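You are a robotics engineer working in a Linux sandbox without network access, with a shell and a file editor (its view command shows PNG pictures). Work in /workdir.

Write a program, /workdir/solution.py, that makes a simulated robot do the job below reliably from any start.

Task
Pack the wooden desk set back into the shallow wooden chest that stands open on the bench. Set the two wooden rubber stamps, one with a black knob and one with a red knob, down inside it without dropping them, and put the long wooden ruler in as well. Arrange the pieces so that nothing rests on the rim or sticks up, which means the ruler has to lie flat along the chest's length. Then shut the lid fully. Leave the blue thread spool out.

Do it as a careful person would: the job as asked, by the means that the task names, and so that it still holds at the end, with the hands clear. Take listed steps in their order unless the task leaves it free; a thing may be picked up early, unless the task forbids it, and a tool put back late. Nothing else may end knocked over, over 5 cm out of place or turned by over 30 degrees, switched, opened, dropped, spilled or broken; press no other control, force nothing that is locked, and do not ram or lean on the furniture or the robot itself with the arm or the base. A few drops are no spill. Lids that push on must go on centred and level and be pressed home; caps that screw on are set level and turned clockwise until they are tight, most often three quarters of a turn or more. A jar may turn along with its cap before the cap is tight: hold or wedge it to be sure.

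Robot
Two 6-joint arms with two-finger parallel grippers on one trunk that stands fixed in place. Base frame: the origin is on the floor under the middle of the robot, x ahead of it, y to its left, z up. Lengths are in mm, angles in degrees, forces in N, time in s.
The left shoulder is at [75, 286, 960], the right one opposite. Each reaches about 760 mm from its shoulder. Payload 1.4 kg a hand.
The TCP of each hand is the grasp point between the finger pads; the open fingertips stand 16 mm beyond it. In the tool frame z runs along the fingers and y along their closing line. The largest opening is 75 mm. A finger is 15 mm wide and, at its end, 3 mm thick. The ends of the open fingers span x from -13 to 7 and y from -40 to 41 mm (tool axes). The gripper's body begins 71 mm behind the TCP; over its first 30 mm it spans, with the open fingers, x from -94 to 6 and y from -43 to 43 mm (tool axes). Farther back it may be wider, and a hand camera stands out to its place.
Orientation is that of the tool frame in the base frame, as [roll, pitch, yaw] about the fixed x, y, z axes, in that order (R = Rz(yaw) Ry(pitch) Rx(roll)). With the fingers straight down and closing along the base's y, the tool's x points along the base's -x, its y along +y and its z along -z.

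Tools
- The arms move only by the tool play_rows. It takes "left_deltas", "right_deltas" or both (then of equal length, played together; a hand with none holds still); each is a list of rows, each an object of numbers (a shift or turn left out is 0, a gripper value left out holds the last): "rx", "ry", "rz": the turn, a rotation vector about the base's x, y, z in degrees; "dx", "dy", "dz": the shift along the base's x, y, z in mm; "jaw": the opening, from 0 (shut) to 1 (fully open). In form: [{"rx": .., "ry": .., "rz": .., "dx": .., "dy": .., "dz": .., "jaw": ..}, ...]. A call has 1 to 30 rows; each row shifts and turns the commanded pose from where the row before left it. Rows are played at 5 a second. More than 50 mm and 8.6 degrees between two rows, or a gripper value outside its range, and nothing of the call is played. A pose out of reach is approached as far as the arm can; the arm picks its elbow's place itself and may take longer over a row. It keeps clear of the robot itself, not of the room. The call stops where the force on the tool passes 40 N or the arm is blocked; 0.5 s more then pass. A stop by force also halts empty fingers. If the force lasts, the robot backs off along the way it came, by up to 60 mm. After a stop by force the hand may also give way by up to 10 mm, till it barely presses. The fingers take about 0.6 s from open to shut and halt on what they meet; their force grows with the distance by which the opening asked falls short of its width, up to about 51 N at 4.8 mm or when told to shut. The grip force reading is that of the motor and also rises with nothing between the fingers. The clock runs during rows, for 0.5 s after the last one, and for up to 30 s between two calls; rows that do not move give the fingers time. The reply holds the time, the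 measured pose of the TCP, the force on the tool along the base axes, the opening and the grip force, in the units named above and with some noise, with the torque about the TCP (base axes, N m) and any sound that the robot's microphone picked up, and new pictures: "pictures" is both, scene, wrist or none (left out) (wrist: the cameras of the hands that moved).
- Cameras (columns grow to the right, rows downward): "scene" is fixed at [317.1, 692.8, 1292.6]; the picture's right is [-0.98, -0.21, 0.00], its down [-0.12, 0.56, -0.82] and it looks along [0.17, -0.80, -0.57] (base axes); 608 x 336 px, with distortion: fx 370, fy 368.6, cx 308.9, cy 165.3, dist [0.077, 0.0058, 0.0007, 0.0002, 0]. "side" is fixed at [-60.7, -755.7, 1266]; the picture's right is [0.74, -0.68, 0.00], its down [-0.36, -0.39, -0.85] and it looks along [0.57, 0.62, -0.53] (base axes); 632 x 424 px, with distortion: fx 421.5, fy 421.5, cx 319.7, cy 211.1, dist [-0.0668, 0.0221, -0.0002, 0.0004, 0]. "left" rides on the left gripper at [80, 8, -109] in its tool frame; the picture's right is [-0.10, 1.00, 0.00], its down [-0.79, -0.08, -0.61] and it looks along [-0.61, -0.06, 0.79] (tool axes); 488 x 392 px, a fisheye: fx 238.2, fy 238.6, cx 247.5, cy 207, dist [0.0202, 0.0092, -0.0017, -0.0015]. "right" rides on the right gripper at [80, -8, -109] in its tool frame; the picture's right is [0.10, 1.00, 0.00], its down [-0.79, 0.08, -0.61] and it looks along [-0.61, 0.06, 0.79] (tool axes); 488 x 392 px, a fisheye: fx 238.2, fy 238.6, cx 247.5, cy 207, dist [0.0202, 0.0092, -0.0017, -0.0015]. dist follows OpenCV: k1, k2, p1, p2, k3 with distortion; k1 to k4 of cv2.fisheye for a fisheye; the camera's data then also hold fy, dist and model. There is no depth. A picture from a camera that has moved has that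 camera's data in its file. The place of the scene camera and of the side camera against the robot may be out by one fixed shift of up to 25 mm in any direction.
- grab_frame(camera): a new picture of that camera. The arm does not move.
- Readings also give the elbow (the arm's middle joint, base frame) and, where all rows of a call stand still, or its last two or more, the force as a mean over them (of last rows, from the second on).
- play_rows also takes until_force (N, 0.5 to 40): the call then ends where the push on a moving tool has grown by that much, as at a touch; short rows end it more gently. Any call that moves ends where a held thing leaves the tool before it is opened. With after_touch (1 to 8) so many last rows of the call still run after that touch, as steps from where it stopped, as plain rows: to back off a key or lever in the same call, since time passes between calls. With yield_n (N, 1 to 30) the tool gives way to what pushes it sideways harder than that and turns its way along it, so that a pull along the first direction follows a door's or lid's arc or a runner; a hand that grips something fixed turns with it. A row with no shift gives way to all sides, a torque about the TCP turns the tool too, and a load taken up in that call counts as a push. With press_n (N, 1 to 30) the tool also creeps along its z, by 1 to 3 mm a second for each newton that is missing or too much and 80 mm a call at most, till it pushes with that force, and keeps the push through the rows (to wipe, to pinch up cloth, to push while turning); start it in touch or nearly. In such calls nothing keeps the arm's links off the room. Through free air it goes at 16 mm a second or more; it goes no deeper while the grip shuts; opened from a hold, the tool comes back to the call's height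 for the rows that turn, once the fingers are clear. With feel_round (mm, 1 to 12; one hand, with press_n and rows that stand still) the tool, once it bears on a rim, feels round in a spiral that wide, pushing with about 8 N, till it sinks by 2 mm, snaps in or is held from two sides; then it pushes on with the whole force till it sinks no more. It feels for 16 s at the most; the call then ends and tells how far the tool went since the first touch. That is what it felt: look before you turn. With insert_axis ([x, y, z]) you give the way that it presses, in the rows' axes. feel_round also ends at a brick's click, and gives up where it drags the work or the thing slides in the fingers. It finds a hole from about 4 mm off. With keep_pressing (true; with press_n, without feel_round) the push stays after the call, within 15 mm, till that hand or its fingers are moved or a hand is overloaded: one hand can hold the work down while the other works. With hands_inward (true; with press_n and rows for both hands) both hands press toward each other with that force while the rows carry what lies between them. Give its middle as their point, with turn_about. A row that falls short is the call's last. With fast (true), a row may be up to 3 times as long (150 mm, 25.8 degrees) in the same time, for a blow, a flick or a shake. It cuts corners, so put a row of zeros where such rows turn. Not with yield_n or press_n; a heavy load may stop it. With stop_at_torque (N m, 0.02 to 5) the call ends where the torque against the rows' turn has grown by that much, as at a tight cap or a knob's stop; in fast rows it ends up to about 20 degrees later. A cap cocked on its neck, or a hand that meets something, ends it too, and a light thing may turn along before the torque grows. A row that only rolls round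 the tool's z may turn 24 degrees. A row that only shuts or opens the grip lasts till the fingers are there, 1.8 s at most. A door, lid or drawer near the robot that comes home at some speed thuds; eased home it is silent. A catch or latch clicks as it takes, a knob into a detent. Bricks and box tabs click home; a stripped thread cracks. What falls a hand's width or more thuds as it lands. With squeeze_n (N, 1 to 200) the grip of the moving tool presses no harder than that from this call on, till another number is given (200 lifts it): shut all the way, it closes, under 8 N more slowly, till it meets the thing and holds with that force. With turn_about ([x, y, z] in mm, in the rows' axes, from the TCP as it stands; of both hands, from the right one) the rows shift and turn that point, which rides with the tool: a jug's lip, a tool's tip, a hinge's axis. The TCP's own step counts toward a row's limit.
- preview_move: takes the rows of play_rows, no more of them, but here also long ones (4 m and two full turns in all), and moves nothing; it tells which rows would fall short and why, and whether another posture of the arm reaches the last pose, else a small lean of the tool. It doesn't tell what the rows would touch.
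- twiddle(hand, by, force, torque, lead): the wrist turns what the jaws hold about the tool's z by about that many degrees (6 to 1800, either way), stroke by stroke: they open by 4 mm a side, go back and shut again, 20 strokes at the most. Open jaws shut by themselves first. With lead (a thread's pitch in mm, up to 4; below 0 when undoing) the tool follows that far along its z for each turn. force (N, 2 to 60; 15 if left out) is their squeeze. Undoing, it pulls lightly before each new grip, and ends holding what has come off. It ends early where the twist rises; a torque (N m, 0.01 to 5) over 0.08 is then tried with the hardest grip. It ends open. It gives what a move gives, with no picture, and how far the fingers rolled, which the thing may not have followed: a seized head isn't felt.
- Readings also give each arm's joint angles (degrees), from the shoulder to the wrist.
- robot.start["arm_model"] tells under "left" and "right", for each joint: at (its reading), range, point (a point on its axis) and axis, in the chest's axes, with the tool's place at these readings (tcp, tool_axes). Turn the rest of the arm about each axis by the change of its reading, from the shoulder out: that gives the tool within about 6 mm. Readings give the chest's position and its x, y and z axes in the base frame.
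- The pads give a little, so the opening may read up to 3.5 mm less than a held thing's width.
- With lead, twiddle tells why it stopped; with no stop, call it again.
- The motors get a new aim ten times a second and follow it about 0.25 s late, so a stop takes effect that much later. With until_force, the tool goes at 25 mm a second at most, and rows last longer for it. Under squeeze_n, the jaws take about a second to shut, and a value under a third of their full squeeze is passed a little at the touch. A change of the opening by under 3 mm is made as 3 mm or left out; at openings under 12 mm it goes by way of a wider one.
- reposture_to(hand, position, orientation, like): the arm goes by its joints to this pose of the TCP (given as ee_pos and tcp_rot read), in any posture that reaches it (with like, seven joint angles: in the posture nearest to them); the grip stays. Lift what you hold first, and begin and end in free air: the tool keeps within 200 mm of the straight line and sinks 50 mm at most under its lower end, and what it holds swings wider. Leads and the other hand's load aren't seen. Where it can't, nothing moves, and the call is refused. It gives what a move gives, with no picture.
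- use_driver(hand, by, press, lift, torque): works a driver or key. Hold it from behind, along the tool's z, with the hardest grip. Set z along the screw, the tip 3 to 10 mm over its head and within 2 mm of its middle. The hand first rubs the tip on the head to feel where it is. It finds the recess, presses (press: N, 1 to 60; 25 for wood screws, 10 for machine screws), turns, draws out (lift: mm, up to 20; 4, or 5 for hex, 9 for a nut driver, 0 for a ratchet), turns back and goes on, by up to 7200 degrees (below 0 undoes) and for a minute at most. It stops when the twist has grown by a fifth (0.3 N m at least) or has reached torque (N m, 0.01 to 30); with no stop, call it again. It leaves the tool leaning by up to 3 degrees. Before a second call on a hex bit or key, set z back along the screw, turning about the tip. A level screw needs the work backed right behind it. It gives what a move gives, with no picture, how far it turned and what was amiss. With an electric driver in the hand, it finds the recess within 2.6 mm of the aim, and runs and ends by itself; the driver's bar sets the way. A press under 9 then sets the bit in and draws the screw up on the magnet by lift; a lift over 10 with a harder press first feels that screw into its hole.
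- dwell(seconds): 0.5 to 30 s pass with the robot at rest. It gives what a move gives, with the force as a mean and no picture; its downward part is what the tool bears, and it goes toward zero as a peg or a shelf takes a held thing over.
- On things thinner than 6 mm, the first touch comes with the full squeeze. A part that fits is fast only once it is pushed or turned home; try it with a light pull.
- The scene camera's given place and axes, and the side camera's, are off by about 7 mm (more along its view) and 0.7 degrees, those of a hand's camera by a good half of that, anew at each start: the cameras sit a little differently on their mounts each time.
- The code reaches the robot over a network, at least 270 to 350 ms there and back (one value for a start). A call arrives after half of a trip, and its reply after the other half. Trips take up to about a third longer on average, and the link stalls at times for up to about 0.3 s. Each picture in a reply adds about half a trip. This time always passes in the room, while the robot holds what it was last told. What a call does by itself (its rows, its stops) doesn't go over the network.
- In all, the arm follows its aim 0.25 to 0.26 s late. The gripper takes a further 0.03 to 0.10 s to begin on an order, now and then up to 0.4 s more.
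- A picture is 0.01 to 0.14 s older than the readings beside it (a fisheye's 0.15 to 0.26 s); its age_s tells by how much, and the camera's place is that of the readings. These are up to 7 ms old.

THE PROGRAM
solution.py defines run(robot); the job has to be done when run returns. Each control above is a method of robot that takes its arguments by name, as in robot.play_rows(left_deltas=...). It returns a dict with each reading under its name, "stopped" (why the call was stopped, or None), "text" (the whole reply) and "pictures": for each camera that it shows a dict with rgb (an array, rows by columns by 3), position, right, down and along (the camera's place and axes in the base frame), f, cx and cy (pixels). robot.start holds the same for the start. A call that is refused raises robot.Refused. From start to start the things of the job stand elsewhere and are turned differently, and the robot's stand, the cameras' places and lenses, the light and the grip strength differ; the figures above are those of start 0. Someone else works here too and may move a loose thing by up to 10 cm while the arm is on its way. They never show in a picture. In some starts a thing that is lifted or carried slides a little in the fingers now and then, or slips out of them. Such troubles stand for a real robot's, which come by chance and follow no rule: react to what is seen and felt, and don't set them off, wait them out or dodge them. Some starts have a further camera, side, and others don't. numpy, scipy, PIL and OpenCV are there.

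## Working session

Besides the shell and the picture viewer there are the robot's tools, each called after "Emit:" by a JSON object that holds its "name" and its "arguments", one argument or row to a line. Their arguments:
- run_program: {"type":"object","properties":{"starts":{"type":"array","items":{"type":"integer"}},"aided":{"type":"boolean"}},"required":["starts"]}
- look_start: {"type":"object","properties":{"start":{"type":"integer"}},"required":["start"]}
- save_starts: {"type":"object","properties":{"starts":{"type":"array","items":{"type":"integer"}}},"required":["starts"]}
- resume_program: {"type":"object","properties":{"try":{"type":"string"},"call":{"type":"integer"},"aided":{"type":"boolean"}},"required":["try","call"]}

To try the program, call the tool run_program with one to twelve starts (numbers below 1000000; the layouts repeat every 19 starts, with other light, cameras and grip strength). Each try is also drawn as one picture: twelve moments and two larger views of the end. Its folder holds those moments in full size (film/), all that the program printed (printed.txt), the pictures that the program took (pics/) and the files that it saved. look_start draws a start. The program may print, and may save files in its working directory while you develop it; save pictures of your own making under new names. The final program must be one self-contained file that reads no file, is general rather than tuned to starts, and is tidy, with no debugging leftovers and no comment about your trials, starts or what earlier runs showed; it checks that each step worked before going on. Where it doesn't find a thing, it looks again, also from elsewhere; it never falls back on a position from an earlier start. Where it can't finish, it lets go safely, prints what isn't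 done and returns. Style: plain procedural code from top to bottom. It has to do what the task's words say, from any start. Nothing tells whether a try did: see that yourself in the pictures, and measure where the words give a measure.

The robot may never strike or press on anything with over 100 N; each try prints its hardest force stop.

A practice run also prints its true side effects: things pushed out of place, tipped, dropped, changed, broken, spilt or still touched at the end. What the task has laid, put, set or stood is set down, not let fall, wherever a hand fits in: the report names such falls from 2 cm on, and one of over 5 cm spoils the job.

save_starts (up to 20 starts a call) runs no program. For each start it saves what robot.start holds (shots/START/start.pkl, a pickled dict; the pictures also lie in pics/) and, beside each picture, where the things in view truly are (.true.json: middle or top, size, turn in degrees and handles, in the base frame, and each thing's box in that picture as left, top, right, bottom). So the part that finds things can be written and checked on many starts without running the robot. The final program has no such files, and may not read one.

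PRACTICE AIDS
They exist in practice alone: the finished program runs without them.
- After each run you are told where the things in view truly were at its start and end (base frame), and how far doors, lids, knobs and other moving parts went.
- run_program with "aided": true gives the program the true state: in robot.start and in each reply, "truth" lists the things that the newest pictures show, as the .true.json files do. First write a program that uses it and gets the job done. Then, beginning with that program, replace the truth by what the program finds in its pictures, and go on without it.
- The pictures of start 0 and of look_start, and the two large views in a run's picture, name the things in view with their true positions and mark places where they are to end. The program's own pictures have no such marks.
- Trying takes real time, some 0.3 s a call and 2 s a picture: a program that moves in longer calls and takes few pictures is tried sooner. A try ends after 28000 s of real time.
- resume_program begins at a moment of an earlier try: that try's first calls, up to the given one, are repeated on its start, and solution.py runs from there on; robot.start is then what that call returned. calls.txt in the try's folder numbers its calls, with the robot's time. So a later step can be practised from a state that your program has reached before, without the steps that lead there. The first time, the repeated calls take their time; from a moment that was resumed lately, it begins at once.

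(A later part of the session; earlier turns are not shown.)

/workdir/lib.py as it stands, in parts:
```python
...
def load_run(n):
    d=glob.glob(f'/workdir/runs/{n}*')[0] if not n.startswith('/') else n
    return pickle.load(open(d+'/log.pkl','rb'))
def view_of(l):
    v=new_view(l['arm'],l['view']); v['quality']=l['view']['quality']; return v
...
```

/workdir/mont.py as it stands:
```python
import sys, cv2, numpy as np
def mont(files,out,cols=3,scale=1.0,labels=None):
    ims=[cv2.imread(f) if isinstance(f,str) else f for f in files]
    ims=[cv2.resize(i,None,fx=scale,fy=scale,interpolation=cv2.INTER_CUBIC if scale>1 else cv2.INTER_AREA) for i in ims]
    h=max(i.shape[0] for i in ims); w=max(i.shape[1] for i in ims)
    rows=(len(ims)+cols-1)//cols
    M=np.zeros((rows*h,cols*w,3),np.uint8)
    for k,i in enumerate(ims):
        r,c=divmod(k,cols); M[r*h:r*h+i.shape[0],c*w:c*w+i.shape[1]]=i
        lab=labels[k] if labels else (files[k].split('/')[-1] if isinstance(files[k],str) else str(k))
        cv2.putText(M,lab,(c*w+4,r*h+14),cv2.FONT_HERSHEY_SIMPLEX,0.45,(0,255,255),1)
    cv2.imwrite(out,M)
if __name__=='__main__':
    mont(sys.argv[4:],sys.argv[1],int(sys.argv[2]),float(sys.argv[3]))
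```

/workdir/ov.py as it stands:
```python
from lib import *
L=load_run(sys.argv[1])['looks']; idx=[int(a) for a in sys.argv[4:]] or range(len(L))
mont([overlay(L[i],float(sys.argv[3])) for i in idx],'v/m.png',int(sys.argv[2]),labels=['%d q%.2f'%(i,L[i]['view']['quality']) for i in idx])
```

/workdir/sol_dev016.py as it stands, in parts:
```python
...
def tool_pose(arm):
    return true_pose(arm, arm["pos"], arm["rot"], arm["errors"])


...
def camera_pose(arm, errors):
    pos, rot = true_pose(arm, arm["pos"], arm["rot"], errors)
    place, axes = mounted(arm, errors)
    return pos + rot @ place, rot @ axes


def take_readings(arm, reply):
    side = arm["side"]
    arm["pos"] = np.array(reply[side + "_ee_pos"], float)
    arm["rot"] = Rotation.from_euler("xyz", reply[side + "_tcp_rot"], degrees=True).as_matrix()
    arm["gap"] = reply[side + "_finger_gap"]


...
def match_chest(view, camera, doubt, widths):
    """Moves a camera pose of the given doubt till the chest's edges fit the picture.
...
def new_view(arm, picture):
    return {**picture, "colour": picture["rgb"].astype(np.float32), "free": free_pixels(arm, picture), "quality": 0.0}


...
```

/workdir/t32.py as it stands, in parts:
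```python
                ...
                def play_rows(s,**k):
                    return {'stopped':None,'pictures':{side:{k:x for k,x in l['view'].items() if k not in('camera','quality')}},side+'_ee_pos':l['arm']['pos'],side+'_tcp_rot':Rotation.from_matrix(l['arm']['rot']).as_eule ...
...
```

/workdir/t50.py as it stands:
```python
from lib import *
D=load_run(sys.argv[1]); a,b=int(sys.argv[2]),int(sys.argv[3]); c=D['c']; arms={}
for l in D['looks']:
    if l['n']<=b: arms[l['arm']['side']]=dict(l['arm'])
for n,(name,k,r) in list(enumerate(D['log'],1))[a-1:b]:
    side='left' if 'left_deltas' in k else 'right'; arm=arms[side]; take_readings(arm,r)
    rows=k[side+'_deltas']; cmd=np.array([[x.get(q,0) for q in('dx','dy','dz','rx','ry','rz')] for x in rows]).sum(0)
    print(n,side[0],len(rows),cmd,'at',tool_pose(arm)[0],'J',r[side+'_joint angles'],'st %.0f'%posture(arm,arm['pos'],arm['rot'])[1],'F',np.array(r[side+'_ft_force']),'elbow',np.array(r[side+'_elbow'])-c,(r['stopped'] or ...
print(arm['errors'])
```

```bash
cd /workdir && grep -n "" runs/016_start124/trace.txt | sed -n '/plan_ruler/,$p' | head -60 | cut -c1-220
```

```text
126:[121 215.5] plan_ruler right  -> ([ -40. -402.    0.   90.],(100,20),-20,25) at [-254.6 -517.   525. ] gap 55.9
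127:[123 220.7]     go [-256.9  144.3  526.1] True calls 1 err [0.2 0.1 6.2] [-0.   0.2  0.5]
128:[125 225.8]     go [  -7.8 -431.2  175. ] True calls 1 err [-3.5 -2.9  5.1] [ 0.2 -0.2  0.5]
129:[126 227.7]     go [  -7.8 -431.2   87.5] True calls 1 err [ 0.9 -0.   1.7] [ 0.2 -0.1  0.3]
130:[127 228.7]   look#27 right [  -6.7 -431.2   89.3] q 0.79 inn [0.2 0.1 0.1] gap 74.9 bl(62,69,12 y-79 t0) re(58,159,12 y-50 t0) ru(0,-425,0 y-90 t0) lid 92.0
131:[127 228.7] find_ruler right 1.34/0.00 [  -1.  -431.2    0.    90.3] -> [  -0.  -427.2    0.    90.6] 
132:[128 231.8] MOVED ruler [   0. -425.] [  84. -442.] -88.0
133:[130 233.9]     go [  -6.8 -427.3   31.5] True calls 3 err [ 0.6 -0.1 -0.4] [-0.1  0.  -0.2]
134:[131 234.9]   look#28 right [  -6.3 -427.6   31.1] q 0.68 inn [-0.1 -0.2 -0. ] gap 74.9 bl(62,69,12 y-79 t0) re(58,159,12 y-50 t0) ru(84,-442,0 y-88 t0) lid 92.0
135:[131 234.9] find_ruler right 0.08/0.00 [  -0.  -427.2    0.    90.6] -> None 
136:[131 234.9] hover_over_ruler right   -> False at [  -6.3 -427.6   31.1] gap 74.9
137:[131 234.9] drag_ruler right  [ -40. -402.    0.   90.] -> None at [  -6.3 -427.6   31.1] gap 74.9
138:[134 241.2]   look#29 right [ -12.1 -427.2  166.6] q 0.84 inn [ 0.  -0.  -0.1] gap 74.9 bl(62,69,12 y-79 t0) re(58,159,12 y-50 t0) ru(84,-442,0 y-88 t0) lid 92.0
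139:[134 241.2] find_ruler right 0.83/0.00 [  -0.  -427.2    0.    90.6] -> [  85.9 -446.9    0.    93. ] 
140:[134 241.2] plan_ruler right  -> ([ -40. -402.    0.   90.],(100,20),-20,25) at [ -12.1 -427.2  166.6] gap 74.9
141:[137 247.2]     go [  74.8 -447.5  175. ] True calls 1 err [-1.2 -1.2  8.2] [-0.1 -0.  -0.2]
142:[138 249.1]     go [  74.8 -447.5   84.5] True calls 1 err [3.  0.9 1.5] [-0.1 -0.1 -0.1]
143:[139 250.1]   look#30 right [  78.  -446.6   86.2] q 0.79 inn [0.3 0.  0.3] gap 74.9 bl(62,69,12 y-79 t0) re(58,159,12 y-50 t0) ru(84,-442,0 y-88 t0) lid 92.0
144:[139 250.1] find_ruler right 0.84/0.00 [  85.9 -446.9    0.    93. ] -> [  84.7 -443.     0.    93. ] 
145:[141 254.0]     go [  73.6 -443.6   28.5] True calls 2 err [ 1.  -0.8 -1.3] [-0.   0.1 -0.1]
146:[142 255.0]   look#31 right [  75.1 -444.1   27.5] q 0.77 inn [0.4 0.3 0.4] gap 74.9 bl(62,69,12 y-79 t0) re(58,159,12 y-50 t0) ru(84,-442,0 y-88 t0) lid 92.0
147:[142 255.0] find_ruler right 0.01/0.00 [  84.7 -443.     0.    93. ] -> None 
148:[142 255.0] hover_over_ruler right   -> False at [  75.1 -444.1   27.5] gap 74.9
149:[142 255.0] drag_ruler right  [ -40. -402.    0.   90.] -> None at [  75.1 -444.1   27.5] gap 74.9
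150:[145 261.2]   look#32 right [  69.7 -445.2  161.2] q 0.81 inn [-0.6 -0.6 -0.1] gap 74.9 bl(62,69,12 y-79 t0) re(58,159,12 y-50 t0) ru(84,-442,0 y-88 t0) lid 92.0
151:[145 261.2] find_ruler right 1.47/0.00 [  84.7 -443.     0.    93. ] -> [  86.  -442.     0.    92.6] 
152:[145 261.2] plan_ruler right  -> ([ -20. -402.    0.   82.],(100,20),-20,25) at [  69.7 -445.2  161.2] gap 74.9
153:[147 265.5]     go [  74.9 -442.5  175. ] True calls 0 err [-5.  -2.3 -0.1] [-0.1  0.9  0.3]
154:[149 268.4]     go [  74.9 -442.5   84.5] True calls 2 err [-0.1  1.1  1.7] [-0.1 -0.1  0.1]
155:[150 269.4]   look#33 right [  74.7 -441.3   86.2] q 0.79 inn [-0.  0. -0.] gap 74.9 bl(62,69,12 y-79 t0) re(58,159,12 y-50 t0) ru(84,-442,0 y-88 t0) lid 92.0
156:[150 269.4] find_ruler right 1.17/0.00 [  86.  -442.     0.    92.6] -> [  84.  -442.1    0.    92.7] 
157:[156 277.6]     go [  72.9 -442.6   28.5] True calls 6 err [-0.9  0.8 -0.3] [0.  0.1 0.1]
158:[157 278.7]   look#34 right [  72.3 -442.2   28.6] q 0.76 inn [ 0.3 -0.3  0.4] gap 74.9 bl(62,69,12 y-79 t0) re(58,159,12 y-50 t0) ru(84,-442,0 y-88 t0) lid 92.0
159:[157 278.7] find_ruler right 0.00/0.00 [  84.  -442.1    0.    92.7] -> None 
160:[157 278.7] hover_over_ruler right   -> False at [  72.3 -442.2   28.6] gap 74.9
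161:[157 278.7] drag_ruler right  [ -20. -402.    0.   82.] -> None at [  72.3 -442.2   28.6] gap 74.9
162:[160 285.1]   look#35 right [  79.7 -441.   178.9] q 0.83 inn [-1.1 -0.6 -0.4] gap 74.9 bl(62,69,12 y-79 t0) re(58,159,12 y-50 t0) ru(84,-442,0 y-88 t0) lid 92.0
163:[160 285.1] find_ruler right 0.49/0.00 [  84.  -442.1    0.    92.7] -> None 
164:[161 288.5]     go [ -60. -400.  210.] True calls 1 err [-4.2 -4.6  2. ] [-0.6  0.5 -0.3]
165:[161 288.5]     go [ -60. -400.  210.] True calls 0 err [-4.2 -4.6  2. ] [-0.6  0.5 -0.3]
166:[162 289.5]   look#36 right [ -64.2 -404.3  212.1] q 0.76 inn [0.  0.2 0.2] gap 74.9 bl(62,69,12 y-79 t0) re(58,159,12 y-50 t0) ru(84,-442,0 y-88 t0) lid 92.0
167:[162 289.5] find_ruler right 0.52/0.00 None -> [  84.5 -447.9    0.    93. ] 
168:[162 289.5] plan_ruler right  -> ([ -20. -402.    0.   82.],(100,20),-20,25) at [ -64.2 -404.3  212.1] gap 74.9
169:[164 294.8]     go [  73.4 -448.4  175. ] True calls 1 err [6.  6.9 7.2] [ 0.1 -0.6  0.7]
170:[165 296.7]     go [  73.4 -448.4   84.5] True calls 1 err [0.5 0.6 1.6] [ 0.1 -0.2  0.1]
171:[166 297.9]   look#37 right [  73.8 -447.6   85.9] q 0.78 inn [-0.   0.2 -0.1] gap 74.9 bl(62,69,12 y-79 t0) re(58,159,12 y-50 t0) ru(84,-442,0 y-88 t0) lid 92.0
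172:[166 297.9] find_ruler right 1.16/0.00 [  84.5 -447.9    0.    93. ] -> [  83.8 -445.9    0.    92.3] 
173:[169 303.0]     go [  72.7 -446.3   28.5] True calls 3 err [ 0.7 -0.8 -0.4] [-0.1 -0.  -0.1]
174:[170 304.0]   look#38 right [  71.9 -447.2   26.8] q 0.79 inn [-1.5 -0.1 -1.3] gap 74.9 bl(62,69,12 y-79 t0) re(58,159,12 y-50 t0) ru(84,-442,0 y-88 t0) lid 92.0
175:[170 304.0] find_ruler right 0.00/0.00 [  83.8 -445.9    0.    92.3] -> None 
176:[170 304.0] hover_over_ruler right   -> False at [  71.9 -447.2   26.8] gap 74.9
177:[170 304.0] drag_ruler right  [ -20. -402.    0.   82.] -> None at [  71.9 -447.2   26.8] gap 74.9
178:[173 310.3]   look#39 right [  63.8 -447.7  167.1] q 0.82 inn [-1.6  0.2 -1. ] gap 74.9 bl(62,69,12 y-79 t0) re(58,159,12 y-50 t0) ru(84,-442,0 y-88 t0) lid 92.0
179:[173 310.3] find_ruler right 1.50/0.00 [  83.8 -445.9    0.    92.3] -> [  85.9 -442.8    0.    92.6] 
180:[173 310.3] plan_ruler right  -> ([ -20. -402.    0.   82.],(100,20),-20,25) at [  63.8 -447.7  167.1] gap 74.9
181:[174 313.4]     go [  74.8 -443.3  175. ] True calls 0 err [-11.1  -4.4  -7.8] [-0.1  1.1 -0.5]
182:[176 316.4]     go [  74.8 -443.3   84.5] True calls 2 err [-1.6 -1.4 -0.8] [ 0.   0.2 -0.2]
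183:[177 317.5]   look#40 right [  73.3 -444.4   83.9] q 0.81 inn [0.1 0.3 0.2] gap 74.9 bl(62,69,12 y-79 t0) re(58,159,12 y-50 t0) ru(84,-442,0 y-88 t0) lid 92.0
184:[177 317.5] find_ruler right 1.12/0.00 [  85.9 -442.8    0.    92.6] -> [  83.8 -442.9    0.    92.6] 
185:[179 321.7]     go [  72.7 -443.4   28.5] True calls 2 err [ 0.2  1.2 -1.3] [-0. -0.  0.]
```

```bash
cd /workdir && python3 t50.py 016_start125 108 133 | cut -c1-250; python3 t50.py 016_start124 136 146 | cut -c1-250;  python3 - <<'EOF'
from lib import *
D=load_run('016_start125')
print(D['c'])
for n in (113,116,132):
    print(D['log'][n-1][1]); print(D['log'][n-1][2]['text'])
l=D['looks'][25]; print(l['arm']['base'])
EOF
```

```text
108 r 2 [0 0 0 0 0 0] at [ -12.2 -431.4  166.8] J [8.2, 70.0, 0.0, 89.2, -5.0, 95.6, 5.9] st 408 F [ 2.8  0.1 -3.8] elbow [-215.  -447.1  595.1] 
109 r 3 [ 86.5 -32.6   3.2   0.6 -11.6  -0.6] at [  71.1 -461.6  182.5] J [3.9, 76.6, 0.0, 74.6, -8.5, 94.1, 2.6] st 445 F [-9.   0.1  5. ] elbow [-203.9 -465.9  565.9] 
110 r 5 [  1.8  -4.1 -98.8  -0.2  -0.3   0.1] at [  76.7 -468.2   86.2] J [3.1, 97.8, 0.0, 53.2, -8.7, 93.6, 1.8] st 485 F [-4.5  0.9  3.6] elbow [-199.1 -469.9  468.9] 
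111 r 1 [0. 0. 0. 0. 0. 0.] at [  77.3 -468.    86.6] J [3.1, 97.8, 0.0, 53.2, -8.9, 93.6, 1.8] st 485 F [0.6 0.8 1.4] elbow [-199.1 -469.9  468.9] 
112 r 4 [ -5.3   1.6 -58.1  -0.1   0.2  -0.4] at [  67.5 -467.6   21.1] J [3.3, 116.6, 0.0, 28.4, -2.2, 93.7, 1.9] st 512 F [-0.7 -0.8  3.2] elbow [-224.1 -469.9  387.1] 
113 r 1 [ 4.3  1.2  7.  -0.  -0.6 -0.5] at [  82.9 -466.8   37.8] J [3.3, 114.9, 0.0, 29.2, -3.9, 94.3, 2.3] st 511 F [ 8.1  0.8 -9.4] elbow [-221.  -469.9  394.1] stopped in row 1 (right hand): the arm w
114 r 1 [0. 0. 0. 0. 0. 0.] at [  79.2 -467.3   34.6] J [3.3, 114.9, 0.0, 29.8, -3.9, 94.3, 2.3] st 511 F [ 7.4  0.6 -7.2] elbow [-221.  -469.9  394.1] 
115 r 3 [0 0 0 0 0 0] at [  79.2 -467.3   34.6] J [3.3, 114.9, 0.0, 29.8, -3.9, 94.3, 2.3] st 511 F [ 7.3  0.6 -7.1] elbow [-221.  -469.9  394.1] 
116 r 7 [ -0.5  -0.  140.    0.   -0.    0. ] at [  92.6 -466.7  195.7] J [3.3, 77.0, 0.0, 73.6, -13.5, 94.2, 2.2] st 447 F [-7.2 -0.3  4.3] elbow [-203.1 -468.9  563.8] stopped in row 7 (right hand): the arm w
117 r 1 [0. 0. 0. 0. 0. 0.] at [  90.7 -466.7  194.2] J [3.3, 77.0, 0.0, 73.5, -12.8, 94.2, 2.2] st 447 F [-7.5 -1.   4.6] elbow [-203.1 -468.9  563.8] 
118 r 7 [-154.5   63.5   35.2   -3.9   43.6   12.5] at [ -61.4 -401.3  202.8] J [11.9, 73.7, 0.0, 63.3, 45.2, 91.3, -0.7] st 469 F [-6.5 -2.6  2.4] elbow [-211.9 -428.9  579. ] 
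119 r 1 [0. 0. 0. 0. 0. 0.] at [ -61.1 -401.1  203.1] J [11.9, 73.7, 0.0, 63.3, 45.2, 91.3, -0.7] st 469 F [-1.7 -0.8 -0.3] elbow [-213.2 -428.   578.9] 
120 r 2 [0 0 0 0 0 0] at [ -61.  -400.9  203.2] J [11.9, 73.7, 0.0, 63.3, 45.2, 91.3, -0.7] st 469 F [-1.8 -1.   0.5] elbow [-213.2 -428.   578.9] 
121 r 6 [139.8 -59.7 -46.7   3.8 -39.9 -11.5] at [  71.2 -458.6  178.1] J [4.1, 77.4, 0.0, 73.8, -8.7, 93.5, 1.5] st 446 F [-6.8  0.1  5.2] elbow [-203.1 -464.9  562.2] 
122 r 5 [  5.1  -5.3 -93.9   0.1  -0.3  -1.1] at [  80.2 -465.2   86.6] J [3.4, 98.5, 0.0, 51.4, -7.7, 93.7, 2.1] st 488 F [-2.8 -0.2  3.4] elbow [-199.2 -468.   466.1] 
123 r 1 [0. 0. 0. 0. 0. 0.] at [  81.7 -465.2   87.6] J [3.4, 98.5, 0.0, 51.4, -8.1, 93.7, 2.1] st 488 F [-0.1  0.4  0.5] elbow [-199.2 -468.   466.1] 
124 r 4 [ -9.6  -0.2 -58.8  -0.2   0.5  -0.4] at [  69.2 -467.6   23.5] J [3.4, 116.6, 0.0, 27.9, -1.6, 94.3, 2.3] st 512 F [-2.   0.1  3.2] elbow [-223.9 -470.   387.1] 
125 r 1 [ 2.8  2.2  4.8  0.2 -0.5  0.1] at [  83.1 -464.6   38.4] J [3.6, 114.8, 0.0, 29.4, -3.9, 94.4, 2.6] st 511 F [ 7.5 -0.2 -5.9] elbow [-221.  -468.9  394.1] 
126 r 1 [-11.6  -0.8  -9.2  -0.    2.1   0.2] at [  75.4 -465.4   31.1] J [3.6, 115.1, 0.0, 29.8, -3.3, 94.4, 2.5] st 511 F [-1.8 -0.2  4.5] elbow [-221.  -468.8  392.8] 
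127 r 1 [-3.6  0.  -2.4  0.1  0.7  0.2] at [  59.1 -466.8   15.4] J [3.4, 116.1, 0.0, 30.3, -2.1, 94.1, 2.6] st 511 F [ 1.1  0.7 -1. ] elbow [-223.1 -470.1  388.9] 
128 r 2 [13.2  1.4 12.4  0.  -2.   0.2] at [  69.  -464.9   26. ] J [3.6, 115.0, 0.0, 30.8, -3.1, 94.1, 2.4] st 510 F [-2.9 -0.2  1.6] elbow [-221.2 -469.1  392.8] 
129 r 1 [ 3.  -0.5  2.4 -0.  -0.4 -0.1] at [  69.6 -465.7   27.3] J [3.5, 114.7, 0.0, 31.3, -3.4, 94.2, 2.4] st 510 F [-9.5  0.1  8.1] elbow [-221.  -469.1  395. ] 
130 r 1 [0. 0. 0. 0. 0. 0.] at [  72.7 -466.3   29.6] J [3.4, 114.8, 0.0, 30.6, -3.3, 94.2, 2.4] st 510 F [ 0.1 -0.5  0. ] elbow [-220.9 -469.   394. ] 
131 r 3 [0 0 0 0 0 0] at [  72.7 -466.3   29.6] J [3.4, 114.8, 0.0, 30.6, -3.3, 94.2, 2.4] st 510 F [-0.2  0.2  0. ] elbow [-220.9 -469.   394. ] 
132 r 8 [ -1.   -0.1 145.2   0.   -0.    0. ] at [  68.7 -466.7  174.1] J [3.4, 77.6, 0.0, 75.7, -11.7, 94.1, 2.3] st 442 F [-4.4 -1.   2.8] elbow [-203.1 -468.   562.1] stopped in row 8 (right hand): the arm w
133 r 1 [0. 0. 0. 0. 0. 0.] at [  69.  -466.8  174.4] J [3.4, 77.6, 0.0, 75.6, -11.5, 94.1, 2.3] st 443 F [-5.2 -0.9  2.8] elbow [-203.1 -468.   562.1] 
[   0.1    0.4    0.5   -7.2   -1.     0.9 -566.7 -195.2 -444.1    0.2    3.9    2.5    0.1   -0.2   -0.2]
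136 r 1 [-0.  -0.   8.4  0.   0.  -0. ] at [ -13.4 -427.7  174.5] J [8.0, 65.5, 0.0, 91.8, -1.8, 93.6, 7.4] st 400 F [ 4.4  0.8 -3.7] elbow [-222.  -449.1  614. ] 
137 r 3 [ 87.7 -20.5   1.1   0.7 -19.7   2.4] at [  73.3 -448.9  183.3] J [4.4, 71.0, 0.0, 87.1, -22.5, 91.6, 1.8] st 414 F [-0.8  1.   1.9] elbow [-210.9 -463.8  590.9] 
138 r 5 [  1.4   1.2 -98.8   0.1   0.    0.2] at [  77.5 -446.8   86.1] J [4.6, 91.0, 0.0, 69.8, -25.3, 91.8, 1.9] st 455 F [-7.9 -0.2  6.8] elbow [-197.1 -461.7  500. ] 
139 r 1 [0. 0. 0. 0. 0. 0.] at [  77.8 -446.8   86.3] J [4.6, 91.0, 0.0, 69.8, -25.3, 91.7, 1.8] st 456 F [-3.7 -0.5  4.5] elbow [-197.1 -461.7  500. ] 
140 r 4 [ -4.3   3.  -57.7   0.1   0.1   0.1] at [  76.4 -444.5   31.6] J [4.8, 104.0, 0.0, 55.8, -25.0, 91.8, 1.9] st 482 F [-7.  -0.9  7. ] elbow [-205.  -462.   440.9] 
141 r 1 [-2.9  0.7 -3.   0.1  0.9 -0. ] at [  74.5 -444.6   27.3] J [4.8, 104.8, 0.0, 54.2, -23.3, 91.8, 2.1] st 484 F [-7.7 -1.3  9.9] elbow [-205.9 -461.8  436.9] 
142 r 1 [0. 0. 0. 0. 0. 0.] at [  74.8 -444.3   27.6] J [4.8, 104.8, 0.0, 54.2, -23.3, 91.8, 2.1] st 484 F [-5.2 -1.3  5.2] elbow [-205.9 -462.   438. ] 
143 r 3 [0 0 0 0 0 0] at [  74.8 -444.2   27.5] J [4.9, 104.8, 0.0, 54.2, -23.3, 91.8, 2.1] st 484 F [-4.5 -1.1  4.8] elbow [-205.9 -462.   438. ] 
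144 r 8 [ -0.2  -0.  147.6   0.    0.    0. ] at [  70.  -444.8  161.3] J [4.8, 74.8, 0.0, 84.7, -23.0, 91.8, 2.1] st 420 F [ 5.7 -0.2 -5.7] elbow [-206.1 -461.9  574.1] 
145 r 1 [0. 0. 0. 0. 0. 0.] at [  69.7 -445.2  161.2] J [4.8, 74.8, 0.0, 84.7, -23.0, 91.7, 2.1] st 420 F [ 3.5  0.7 -3.6] elbow [-206.1 -461.9  574.1] 
146 r 2 [0 0 0 0 0 0] at [  69.7 -445.1  161.3] J [4.8, 74.7, 0.0, 84.8, -23.0, 91.7, 2.1] st 420 F [ 2.8 -0.2 -3.7] elbow [-206.  -462.1  575. ] 
[   0.2    0.1    0.5   -0.2   -0.3   -0.6 -535.5 -189.9 -452.5    2.3    0.6    2.7   -0.    -0.3    0.3]
[540. 185. 455.]
{'right_deltas': [{'dx': 4.255228905907302, 'dy': 1.2113249452895047, 'dz': 7.013009656636427, 'rx': -0.019662718050940078, 'ry': -0.6269426526173406, 'rz': -0.4603423286082061}]}
t: 202.7
left_ee_pos: [281.2, 328.4, 984.6]
left_tcp_rot: [-179.7, 0.0, 179.9]
left_ft_force: [-0.2, -0.2, -0.3]
left_wrist_torque: [0.01, 0.01, 0.02]
left_finger_gap: 56.2
left_grasp_force: 0.1
left_joint angles: [-6.3, -1.2, 0.0, 104.7, 76.5, 89.7, -6.4]
left_elbow: [74.0, 301.9, 1223.9]
right_ee_pos: [631.1, -277.1, 472.9]
right_tcp_rot: [-177.6, 39.9, -179.6]
right_ft_force: [8.1, 0.8, -9.4]
right_wrist_torque: [-0.01, 0.13, 0.0]
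right_finger_gap: 75.1
right_grasp_force: 0.1
right_joint angles: [3.3, 114.9, 0.0, 29.2, -3.9, 94.3, 2.3]
right_elbow: [319.0, -284.9, 849.1]
right joints allow a turn about the tool's z of: [110.0, -120.0]
chest position: [0.1, -0.0, 960.0]
chest axes: [[1.0, 0.0, 0.0], [0.0, 1.0, 0.0], [0.0, 0.0, 1.0]]
stops so far: 1
stopped in row 1 (right hand): the arm was blocked; the commanded pose is now the measured one
{'right_deltas': [{'dx': -0.07442419004782355, 'dy': -0.004336528052111329, 'dz': 19.99938806367772, 'rx': 5.4928648417888875e-08, 'ry': -4.293336899029361e-08, 'rz': 1.0045775860585549e-07}, {'dx': -0.07442419004782355, 'dy': -0.004336528052111329, 'dz': 19.99938806367772, 'rx': 5.4928648417888875e-08, 'ry': -4.293336899029361e-08, 'rz': 1.0045775860585549e-07}, {'dx': -0.07442419004782355, 'dy': -0.004336528052111329, 'dz': 19.99938806367772, 'rx': 5.4928648417888875e-08, 'ry': -4.293336899029361e-08, 'rz': 1.0045775860585549e-07}, {'dx': -0.07442419004782355, 'dy': -0.004336528052111329, 'dz': 19.99938806367772, 'rx': 5.4928648417888875e-08, 'ry': -4.293336899029361e-08, 'rz': 1.0045775860585549e-07}, {'dx': -0.07442419004782355, 'dy': -0.004336528052111329, 'dz': 19.99938806367772, 'rx': 5.4928648417888875e-08, 'ry': -4.293336899029361e-08, 'rz': 1.0045775860585549e-07}, {'dx': -0.07442419004782355, 'dy': -0.004336528052111329, 'dz': 19.99938806367772, 'rx': 5.4928648417888875e-08, 'ry': -4.293336899029361e-08, 'rz': 1.0045775860585549e-07}, {'dx': -0.07442419004782355, 'dy': -0.004336528052111329, 'dz': 19.99938806367772, 'rx': 5.4928648417888875e-08, 'ry': -4.293336899029361e-08, 'rz': 1.0045775860585549e-07}]}
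t: 209.1
left_ee_pos: [281.2, 328.3, 984.6]
left_tcp_rot: [-179.7, 0.0, 179.8]
left_ft_force: [-0.2, -0.3, -0.4]
left_wrist_torque: [-0.03, 0.05, -0.03]
left_finger_gap: 56.2
left_grasp_force: 0.2
left_joint angles: [-6.2, -1.2, 0.0, 104.7, 76.5, 89.7, -6.4]
left_elbow: [74.0, 301.9, 1223.9]
right_ee_pos: [640.6, -277.0, 629.5]
right_tcp_rot: [-177.8, 43.0, -179.7]
right_ft_force: [-7.2, -0.3, 4.3]
right_wrist_torque: [-0.03, -0.08, 0.06]
right_finger_gap: 75.1
right_grasp_force: 0.0
right_joint angles: [3.3, 77.0, 0.0, 73.6, -13.5, 94.2, 2.2]
right_elbow: [336.9, -283.9, 1018.8]
right joints allow a turn about the tool's z of: [110.0, -120.0]
chest position: [0.1, -0.0, 960.0]
chest axes: [[1.0, 0.0, 0.0], [0.0, 1.0, 0.0], [0.0, 0.0, 1.0]]
stops so far: 2
stopped in row 7 (right hand): the arm was blocked; the commanded pose is now the measured one
{'right_deltas': [{'dx': -0.119205601242939, 'dy': -0.007165966548669189, 'dz': 18.155260860429976, 'rx': 4.8681545419785237e-08, 'ry': -3.6698374665602085e-08, 'rz': 8.673520067640974e-08}, {'dx': -0.119205601242939, 'dy': -0.007165966548669189, 'dz': 18.155260860429976, 'rx': 4.8681545419785237e-08, 'ry': -3.6698374665602085e-08, 'rz': 8.673520067640974e-08}, {'dx': -0.119205601242939, 'dy': -0.007165966548669189, 'dz': 18.155260860429976, 'rx': 4.8681545419785237e-08, 'ry': -3.6698374665602085e-08, 'rz': 8.673520067640974e-08}, {'dx': -0.119205601242939, 'dy': -0.007165966548669189, 'dz': 18.155260860429976, 'rx': 4.8681545419785237e-08, 'ry': -3.6698374665602085e-08, 'rz': 8.673520067640974e-08}, {'dx': -0.119205601242939, 'dy': -0.007165966548669189, 'dz': 18.155260860429976, 'rx': 4.8681545419785237e-08, 'ry': -3.6698374665602085e-08, 'rz': 8.673520067640974e-08}, {'dx': -0.119205601242939, 'dy': -0.007165966548669189,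 'dz': 18.155260860429976, 'rx': 4.8681545419785237e-08, 'ry': -3.6698374665602085e-08, 'rz': 8.673520067640974e-08}, {'dx': -0.119205601242939, 'dy': -0.007165966548669189, 'dz': 18.155260860429976, 'rx': 4.8681545419785237e-08, 'ry': -3.6698374665602085e-08, 'rz': 8.673520067640974e-08}, {'dx': -0.119205601242939, 'dy': -0.007165966548669189, 'dz': 18.155260860429976, 'rx': 4.8681545419785237e-08, 'ry': -3.6698374665602085e-08, 'rz': 8.673520067640974e-08}]}
t: 237.7
left_ee_pos: [281.2, 328.3, 984.6]
left_tcp_rot: [-179.7, 0.0, 179.8]
left_ft_force: [-0.8, 1.5, -0.7]
left_wrist_torque: [0.0, 0.04, 0.03]
left_finger_gap: 56.2
left_grasp_force: 0.1
left_joint angles: [-6.2, -1.2, 0.0, 104.7, 76.5, 89.7, -6.4]
left_elbow: [74.0, 301.9, 1223.9]
right_ee_pos: [615.7, -277.0, 609.4]
right_tcp_rot: [-177.7, 38.5, -179.6]
right_ft_force: [-4.4, -1.0, 2.8]
right_wrist_torque: [0.01, -0.11, -0.01]
right_finger_gap: 75.1
right_grasp_force: 0.2
right_joint angles: [3.4, 77.6, 0.0, 75.7, -11.7, 94.1, 2.3]
right_elbow: [336.9, -283.0, 1017.1]
right joints allow a turn about the tool's z of: [110.0, -120.0]
chest position: [0.1, -0.0, 960.0]
chest axes: [[1.0, 0.0, 0.0], [0.0, 1.0, 0.0], [0.0, 0.0, 1.0]]
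stops so far: 3
stopped in row 8 (right hand): the arm was blocked; the commanded pose is now the measured one
[  60.1 -300.   960. ]
```

```bash
cd /workdir && python3 ov.py 016_start125 3 1.0 24 25 26 27 31 28 && cp v/m.png v/m1.png && python3 ov.py 016_start124 3 1.0 30 31 32
```

```text
(no output)
```

View /workdir/v/m1.png

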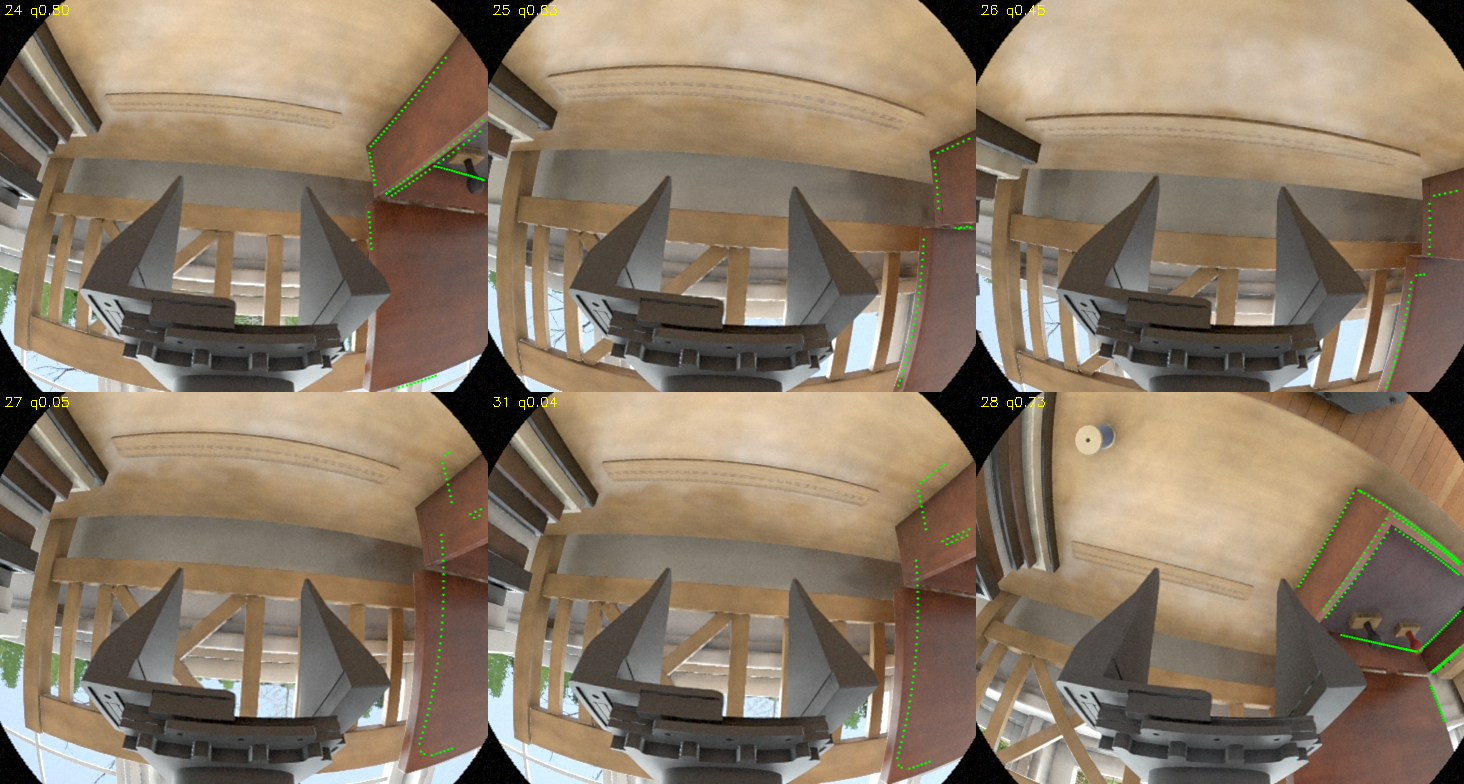

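```bash
cd /workdir && cat > t52.py <<'EOF'
from lib import *
D=load_run(sys.argv[1]); L=D['looks']
for i in map(int,sys.argv[2:]):
    l=L[i]; v=view_of(l); arm=l['arm']; best=[]
    for j in (1,2,3):
      for d in np.arange(-12,12.1,1.5):
        e=arm['errors'].copy(); e[j]+=d*(1 if j==3 else .5)
        cam=camera_pose(arm,e)
        ch,inf,q=match_chest(v,cam,np.diag([3,3,3,.5,.5,.5])**2,(3,2,1.5,1))
        best.append((round(q,2),j+1,e[j]-arm['errors'][j],ch))
    best.sort(key=lambda b:-b[0])
    r=D['log'][l['n']-1][2]
    print(i,l['n'],tool_pose(arm)[0],r[arm['side']+'_joint angles'],'q',round(l['view']['quality'],2),'err',arm['errors'][:9])
    for j in (2,3,4): print('    ',[b for b in best if b[1]==j][0])
EOF
python3 t52.py 016_start125 24 25 26 27 30 31 35 28
```

```text
24 107 [ -12.5 -432.4  167.1] [8.2, 70.1, 0.0, 89.2, -5.0, 95.6, 5.9] q 0.8 err [   0.1    0.1    0.7   -7.1   -1.     1.  -567.1 -196.9 -445.5]
     (np.float64(0.81), 2, np.float64(-0.75), array([-1.5,  1.9, -3.5,  0. ,  0.4,  0.3]))
     (np.float64(0.81), 3, np.float64(-1.5), array([-5.8,  1.1, -2.3, -0.1,  1. ,  0.6]))
     (np.float64(0.81), 4, np.float64(-1.5), array([-2.3,  2.6,  0.7, -0.1,  0.9,  0.3]))
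25 111 [  77.3 -468.4   86.9] [3.1, 97.8, 0.0, 53.2, -8.9, 93.6, 1.8] q 0.63 err [   0.1    0.3    0.6   -7.1   -1.     0.9 -566.9 -195.9 -444.7]
     (np.float64(0.79), 2, np.float64(0.0), array([-1.6,  1.7,  2.7,  0.4, -0.1,  0.3]))
     (np.float64(0.79), 3, np.float64(0.0), array([-1.6,  1.7,  2.7,  0.4, -0.1,  0.3]))
     (np.float64(0.79), 4, np.float64(0.0), array([-1.6,  1.7,  2.7,  0.4, -0.1,  0.3]))
26 114 [  79.4 -467.7   34.8] [3.3, 114.9, 0.0, 29.8, -3.9, 94.3, 2.3] q 0.45 err [   0.1    0.3    0.6   -7.1   -1.     0.9 -566.9 -195.9 -444.7]
     (np.float64(0.58), 2, np.float64(-1.5), array([-1.2,  1.2,  2.5,  0.3, -0.2,  0.2]))
     (np.float64(0.57), 3, np.float64(-2.25), array([-1.2,  1.6,  3.1,  0.5, -0.1,  0.3]))
     (np.float64(0.48), 4, np.float64(1.5), array([ 1.5, -1.5, -0.4, -0.1, -0.1, -0.3]))
27 117 [  90.5 -467.1  194.4] [3.3, 77.0, 0.0, 73.5, -12.8, 94.2, 2.2] q 0.05 err [   0.1    0.3    0.6   -7.1   -1.     0.9 -566.9 -195.9 -444.7]
     (np.float64(0.41), 2, np.float64(6.0), array([ 0. , -0.4, -1.1,  0.1,  0.4, -0. ]))
     (np.float64(0.8), 3, np.float64(6.0), array([-5.2,  0.3,  0.9,  0.4,  0.4,  0.6]))
     (np.float64(0.6), 4, np.float64(7.5), array([-2.6,  1.6, -6.1, -0.7,  0.3,  0.6]))
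30 130 [  72.7 -466.3   29.6] [3.4, 114.8, 0.0, 30.6, -3.3, 94.2, 2.4] q 0.45 err [   0.1    0.4    0.5   -7.2   -1.     0.9 -566.7 -195.2 -444.1]
     (np.float64(0.64), 2, np.float64(-0.75), array([-0.8,  2. ,  4. ,  0.5, -0.2,  0.2]))
     (np.float64(0.61), 3, np.float64(-1.5), array([-1.3,  2.5,  2.9,  0.5, -0. ,  0.4]))
     (np.float64(0.45), 4, np.float64(0.0), array([-0. ,  0.1,  0.4,  0.1, -0. ,  0. ]))
31 133 [  69.  -466.8  174.4] [3.4, 77.6, 0.0, 75.6, -11.5, 94.1, 2.3] q 0.04 err [   0.1    0.4    0.5   -7.2   -1.     0.9 -566.7 -195.2 -444.1]
     (np.float64(0.5), 2, np.float64(3.0), array([-2. ,  1.7,  1.8,  0.4,  0.4,  0.3]))
     (np.float64(0.8), 3, np.float64(6.0), array([-0.7,  1.8,  3.8,  0.5, -0.2,  0.2]))
     (np.float64(0.69), 4, np.float64(6.0), array([-1.7,  1.6, -5.6, -0.5,  0.4,  0.4]))
35 150 [  69.4 -465.7  174.3] [3.4, 77.6, 0.0, 75.4, -11.3, 93.8, 2.2] q 0.07 err [   0.1    0.6    0.5   -7.3   -1.     0.9 -566.5 -194.8 -443.7]
     (np.float64(0.6), 2, np.float64(3.0), array([ 0.5,  0.6,  5.5,  0.9,  0. , -0.1]))
     (np.float64(0.81), 3, np.float64(4.5), array([-1.3,  1.5,  2.8,  0.4, -0.1,  0.2]))
     (np.float64(0.69), 4, np.float64(4.5), array([-0.4,  0.9, -4.4, -0.3,  0.4,  0.2]))
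28 119 [ -61.1 -401.5  203.4] [11.9, 73.7, 0.0, 63.3, 45.2, 91.3, -0.7] q 0.73 err [   0.1    0.3    0.6   -7.1   -1.     0.9 -566.8 -195.8 -444.8]
     (np.float64(0.73), 2, np.float64(-0.75), array([-2.5, -0.4, -3.3, -0.1,  0.3, -0.1]))
     (np.float64(0.73), 3, np.float64(-1.5), array([-7. , -1. , -2.4, -0.2,  0.9, -0. ]))
     (np.float64(0.73), 4, np.float64(-1.5), array([-4.7,  0.7,  0.9, -0.1,  0.7, -0.1]))
```

```bash
cd /workdir && cat > solution.py <<'EOF'
import pickle
def run(robot):
    out=[]
    try: robot.grab_frame(camera="scene")
    except Exception as e: print(e)
    try: robot.grab_frame(camera="side")
    except Exception as e: print(e)
    for rows in ([{"dx":0.}],[{"dx":0.}]*20,[{"dz":5.}],[{"dz":-10.}],[{"dx":-10.}]*3):
        r=robot.play_rows(right_deltas=rows)
        print(r['stopped'],r['right_ee_pos'],r['right_joint angles'],r['right_ft_force'])
        out.append(robot.play_rows(right_deltas=[{"dx":0.}],pictures="wrist"))
    pickle.dump(out,open('out.pkl','wb'))
EOF
```

```text
(no output)
```

Emit:
{"name": "resume_program", "arguments": {
  "try": "016_start125",
  "call": 116,
  "aided": true
}}

```text
start 125: the program ran to its end; ended at 225 s after 12 calls; force stops 0; side effects: none; picture: runs/018_start125/film.png
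truly, at the start (base frame, mm): rubber stamp middle [440.0, -140.0, 492.0], turned -90.0 degrees; silverware chest top [540.0, 185.0, 468.0], turned -90.0 degrees; rubber stamp middle [440.0, -260.0, 492.0], turned -90.0 degrees; ruler middle [540.0, -240.0, 456.0], turned -90.0 degrees; silverware chest lid middle [693.0, 185.0, 681.0], turned to 92.0 degrees (shut 0.0, open 92.0)
truly, at the end (base frame, mm): rubber stamp middle [606.0, 114.0, 504.0], turned -75.0 degrees; silverware chest top [540.0, 185.0, 468.0], turned -90.0 degrees; rubber stamp middle [599.0, 254.0, 504.0], turned -76.0 degrees; ruler middle [628.0, -275.0, 456.0], turned -91.0 degrees; silverware chest lid middle [693.0, 185.0, 681.0], turned to 92.0 degrees (shut 0.0, open 92.0); thread spool middle [440.0, -380.0, 477.0], turned -90.0 degrees; wooden bench middle [592.0, -85.0, 431.0], turned -90.0 degrees; picture frame middle [528.0, -565.0, 594.0], turned -87.0 degrees; picture frame middle [526.0, -568.0, 658.0], turned -94.0 degrees; picture frame middle [518.0, -578.0, 614.0], turned -95.0 degrees; picture frame middle [510.0, -571.0, 571.0], turned -92.0 degrees; picture frame middle [524.0, -588.0, 635.0], turned -84.0 degrees; picture frame middle [518.0, -577.0, 550.0], turned -89.0 degrees; picture frame middle [513.0, -571.0, 530.0], turned -91.0 degrees; picture frame middle [512.0, -573.0, 507.0], turned -88.0 degrees; picture frame middle [513.0, -574.0, 486.0], turned -90.0 degrees
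truly, parts that move: silverware chest lid turns from 0 (shut) to 92 (open) degrees: 92 at the start, 92 to 92 on the way, 92 at the end
None [638.3, -276.9, 628.2] [3.3, 77.0, 0.0, 73.6, -12.8, 94.2, 2.2] [-8.4, -0.6, 4.9]
None [641.7, -276.7, 631.0] [3.3, 77.0, 0.0, 73.0, -12.8, 94.2, 2.2] [-6.9, -0.6, 4.7]
None [640.0, -277.2, 630.1] [3.3, 76.9, 0.0, 73.1, -12.4, 94.2, 2.2] [0.4, 0.6, 1.0]
None [636.6, -277.5, 621.7] [3.3, 78.1, 0.0, 72.7, -12.5, 94.2, 2.2] [-7.4, -0.5, 5.4]
None [601.2, -278.4, 608.0] [3.4, 75.4, 0.0, 83.7, -19.7, 94.3, 2.3] [4.8, 0.5, -3.9]
```

```bash
cd /workdir && cat > t53.py <<'EOF'
from lib import *
D=load_run('016_start125'); arm0=D['looks'][27]['arm']
out=pickle.load(open('runs/018_start125/out.pkl','rb')); ims=[]
for r in out:
    arm=dict(arm0); take_readings(arm,r); v=new_view(arm,r['pictures']['right']); best=[]
    for j in (1,2,3):
      for d in np.arange(-3,9.1,1):
        e=arm['errors'].copy(); e[j]+=d
        ch,inf,q=match_chest(v,camera_pose(arm,e),np.diag([3,3,3,.5,.5,.5])**2,(3,2,1.5,1))
        best.append((round(q,2),j+1,d,ch))
    best.sort(key=lambda b:-b[0]); print(r['right_joint angles'],r['pictures']['right'].get('age_s'),best[0],best[1])
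fs=sorted(glob.glob('runs/018_start125/pics/*.png')); ims=[cv2.imread(f) for f in fs if 'scene' in f or 'side' in f][-2:]
ims=[cv2.resize(i,None,fx=2,fy=2,interpolation=cv2.INTER_CUBIC) for i in ims]; w=max(i.shape[1] for i in ims)
cv2.imwrite('v/m.png',np.vstack([np.pad(i,((0,0),(0,w-i.shape[1]),(0,0))) for i in ims]))
EOF
python3 t53.py
```

```text
[3.3, 77.0, 0.0, 73.1, -12.8, 94.2, 2.2] 0.24 (np.float64(0.84), 2, np.float64(0.0), array([-0.7,  1. ,  1.9,  0.3, -0.2,  0.2])) (np.float64(0.84), 3, np.float64(0.0), array([-0.7,  1. ,  1.9,  0.3, -0.2,  0.2]))
[3.3, 77.0, 0.0, 73.0, -12.8, 94.2, 2.2] 0.233 (np.float64(0.84), 2, np.float64(0.0), array([-0.6,  1.2,  1.9,  0.3, -0.1,  0.2])) (np.float64(0.84), 3, np.float64(0.0), array([-0.6,  1.2,  1.9,  0.3, -0.1,  0.2]))
[3.3, 77.0, 0.0, 73.1, -12.4, 94.2, 2.2] 0.234 (np.float64(0.84), 2, np.float64(0.0), array([-0.6,  1.4,  1.8,  0.2, -0.1,  0.2])) (np.float64(0.84), 3, np.float64(0.0), array([-0.6,  1.4,  1.8,  0.2, -0.1,  0.2]))
[3.3, 78.0, 0.0, 72.7, -12.5, 94.2, 2.2] 0.246 (np.float64(0.83), 2, np.float64(0.0), array([-0.6,  1.4,  1.8,  0.3, -0. ,  0.2])) (np.float64(0.83), 3, np.float64(0.0), array([-0.6,  1.4,  1.8,  0.3, -0. ,  0.2]))
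[3.4, 75.5, 0.0, 83.7, -19.7, 94.3, 2.3] 0.226 (np.float64(0.83), 2, np.float64(0.0), array([ 0.2,  1.2,  1.8,  0.3, -0.1,  0.1])) (np.float64(0.83), 3, np.float64(0.0), array([ 0.2,  1.2,  1.8,  0.3, -0.1,  0.1]))
```

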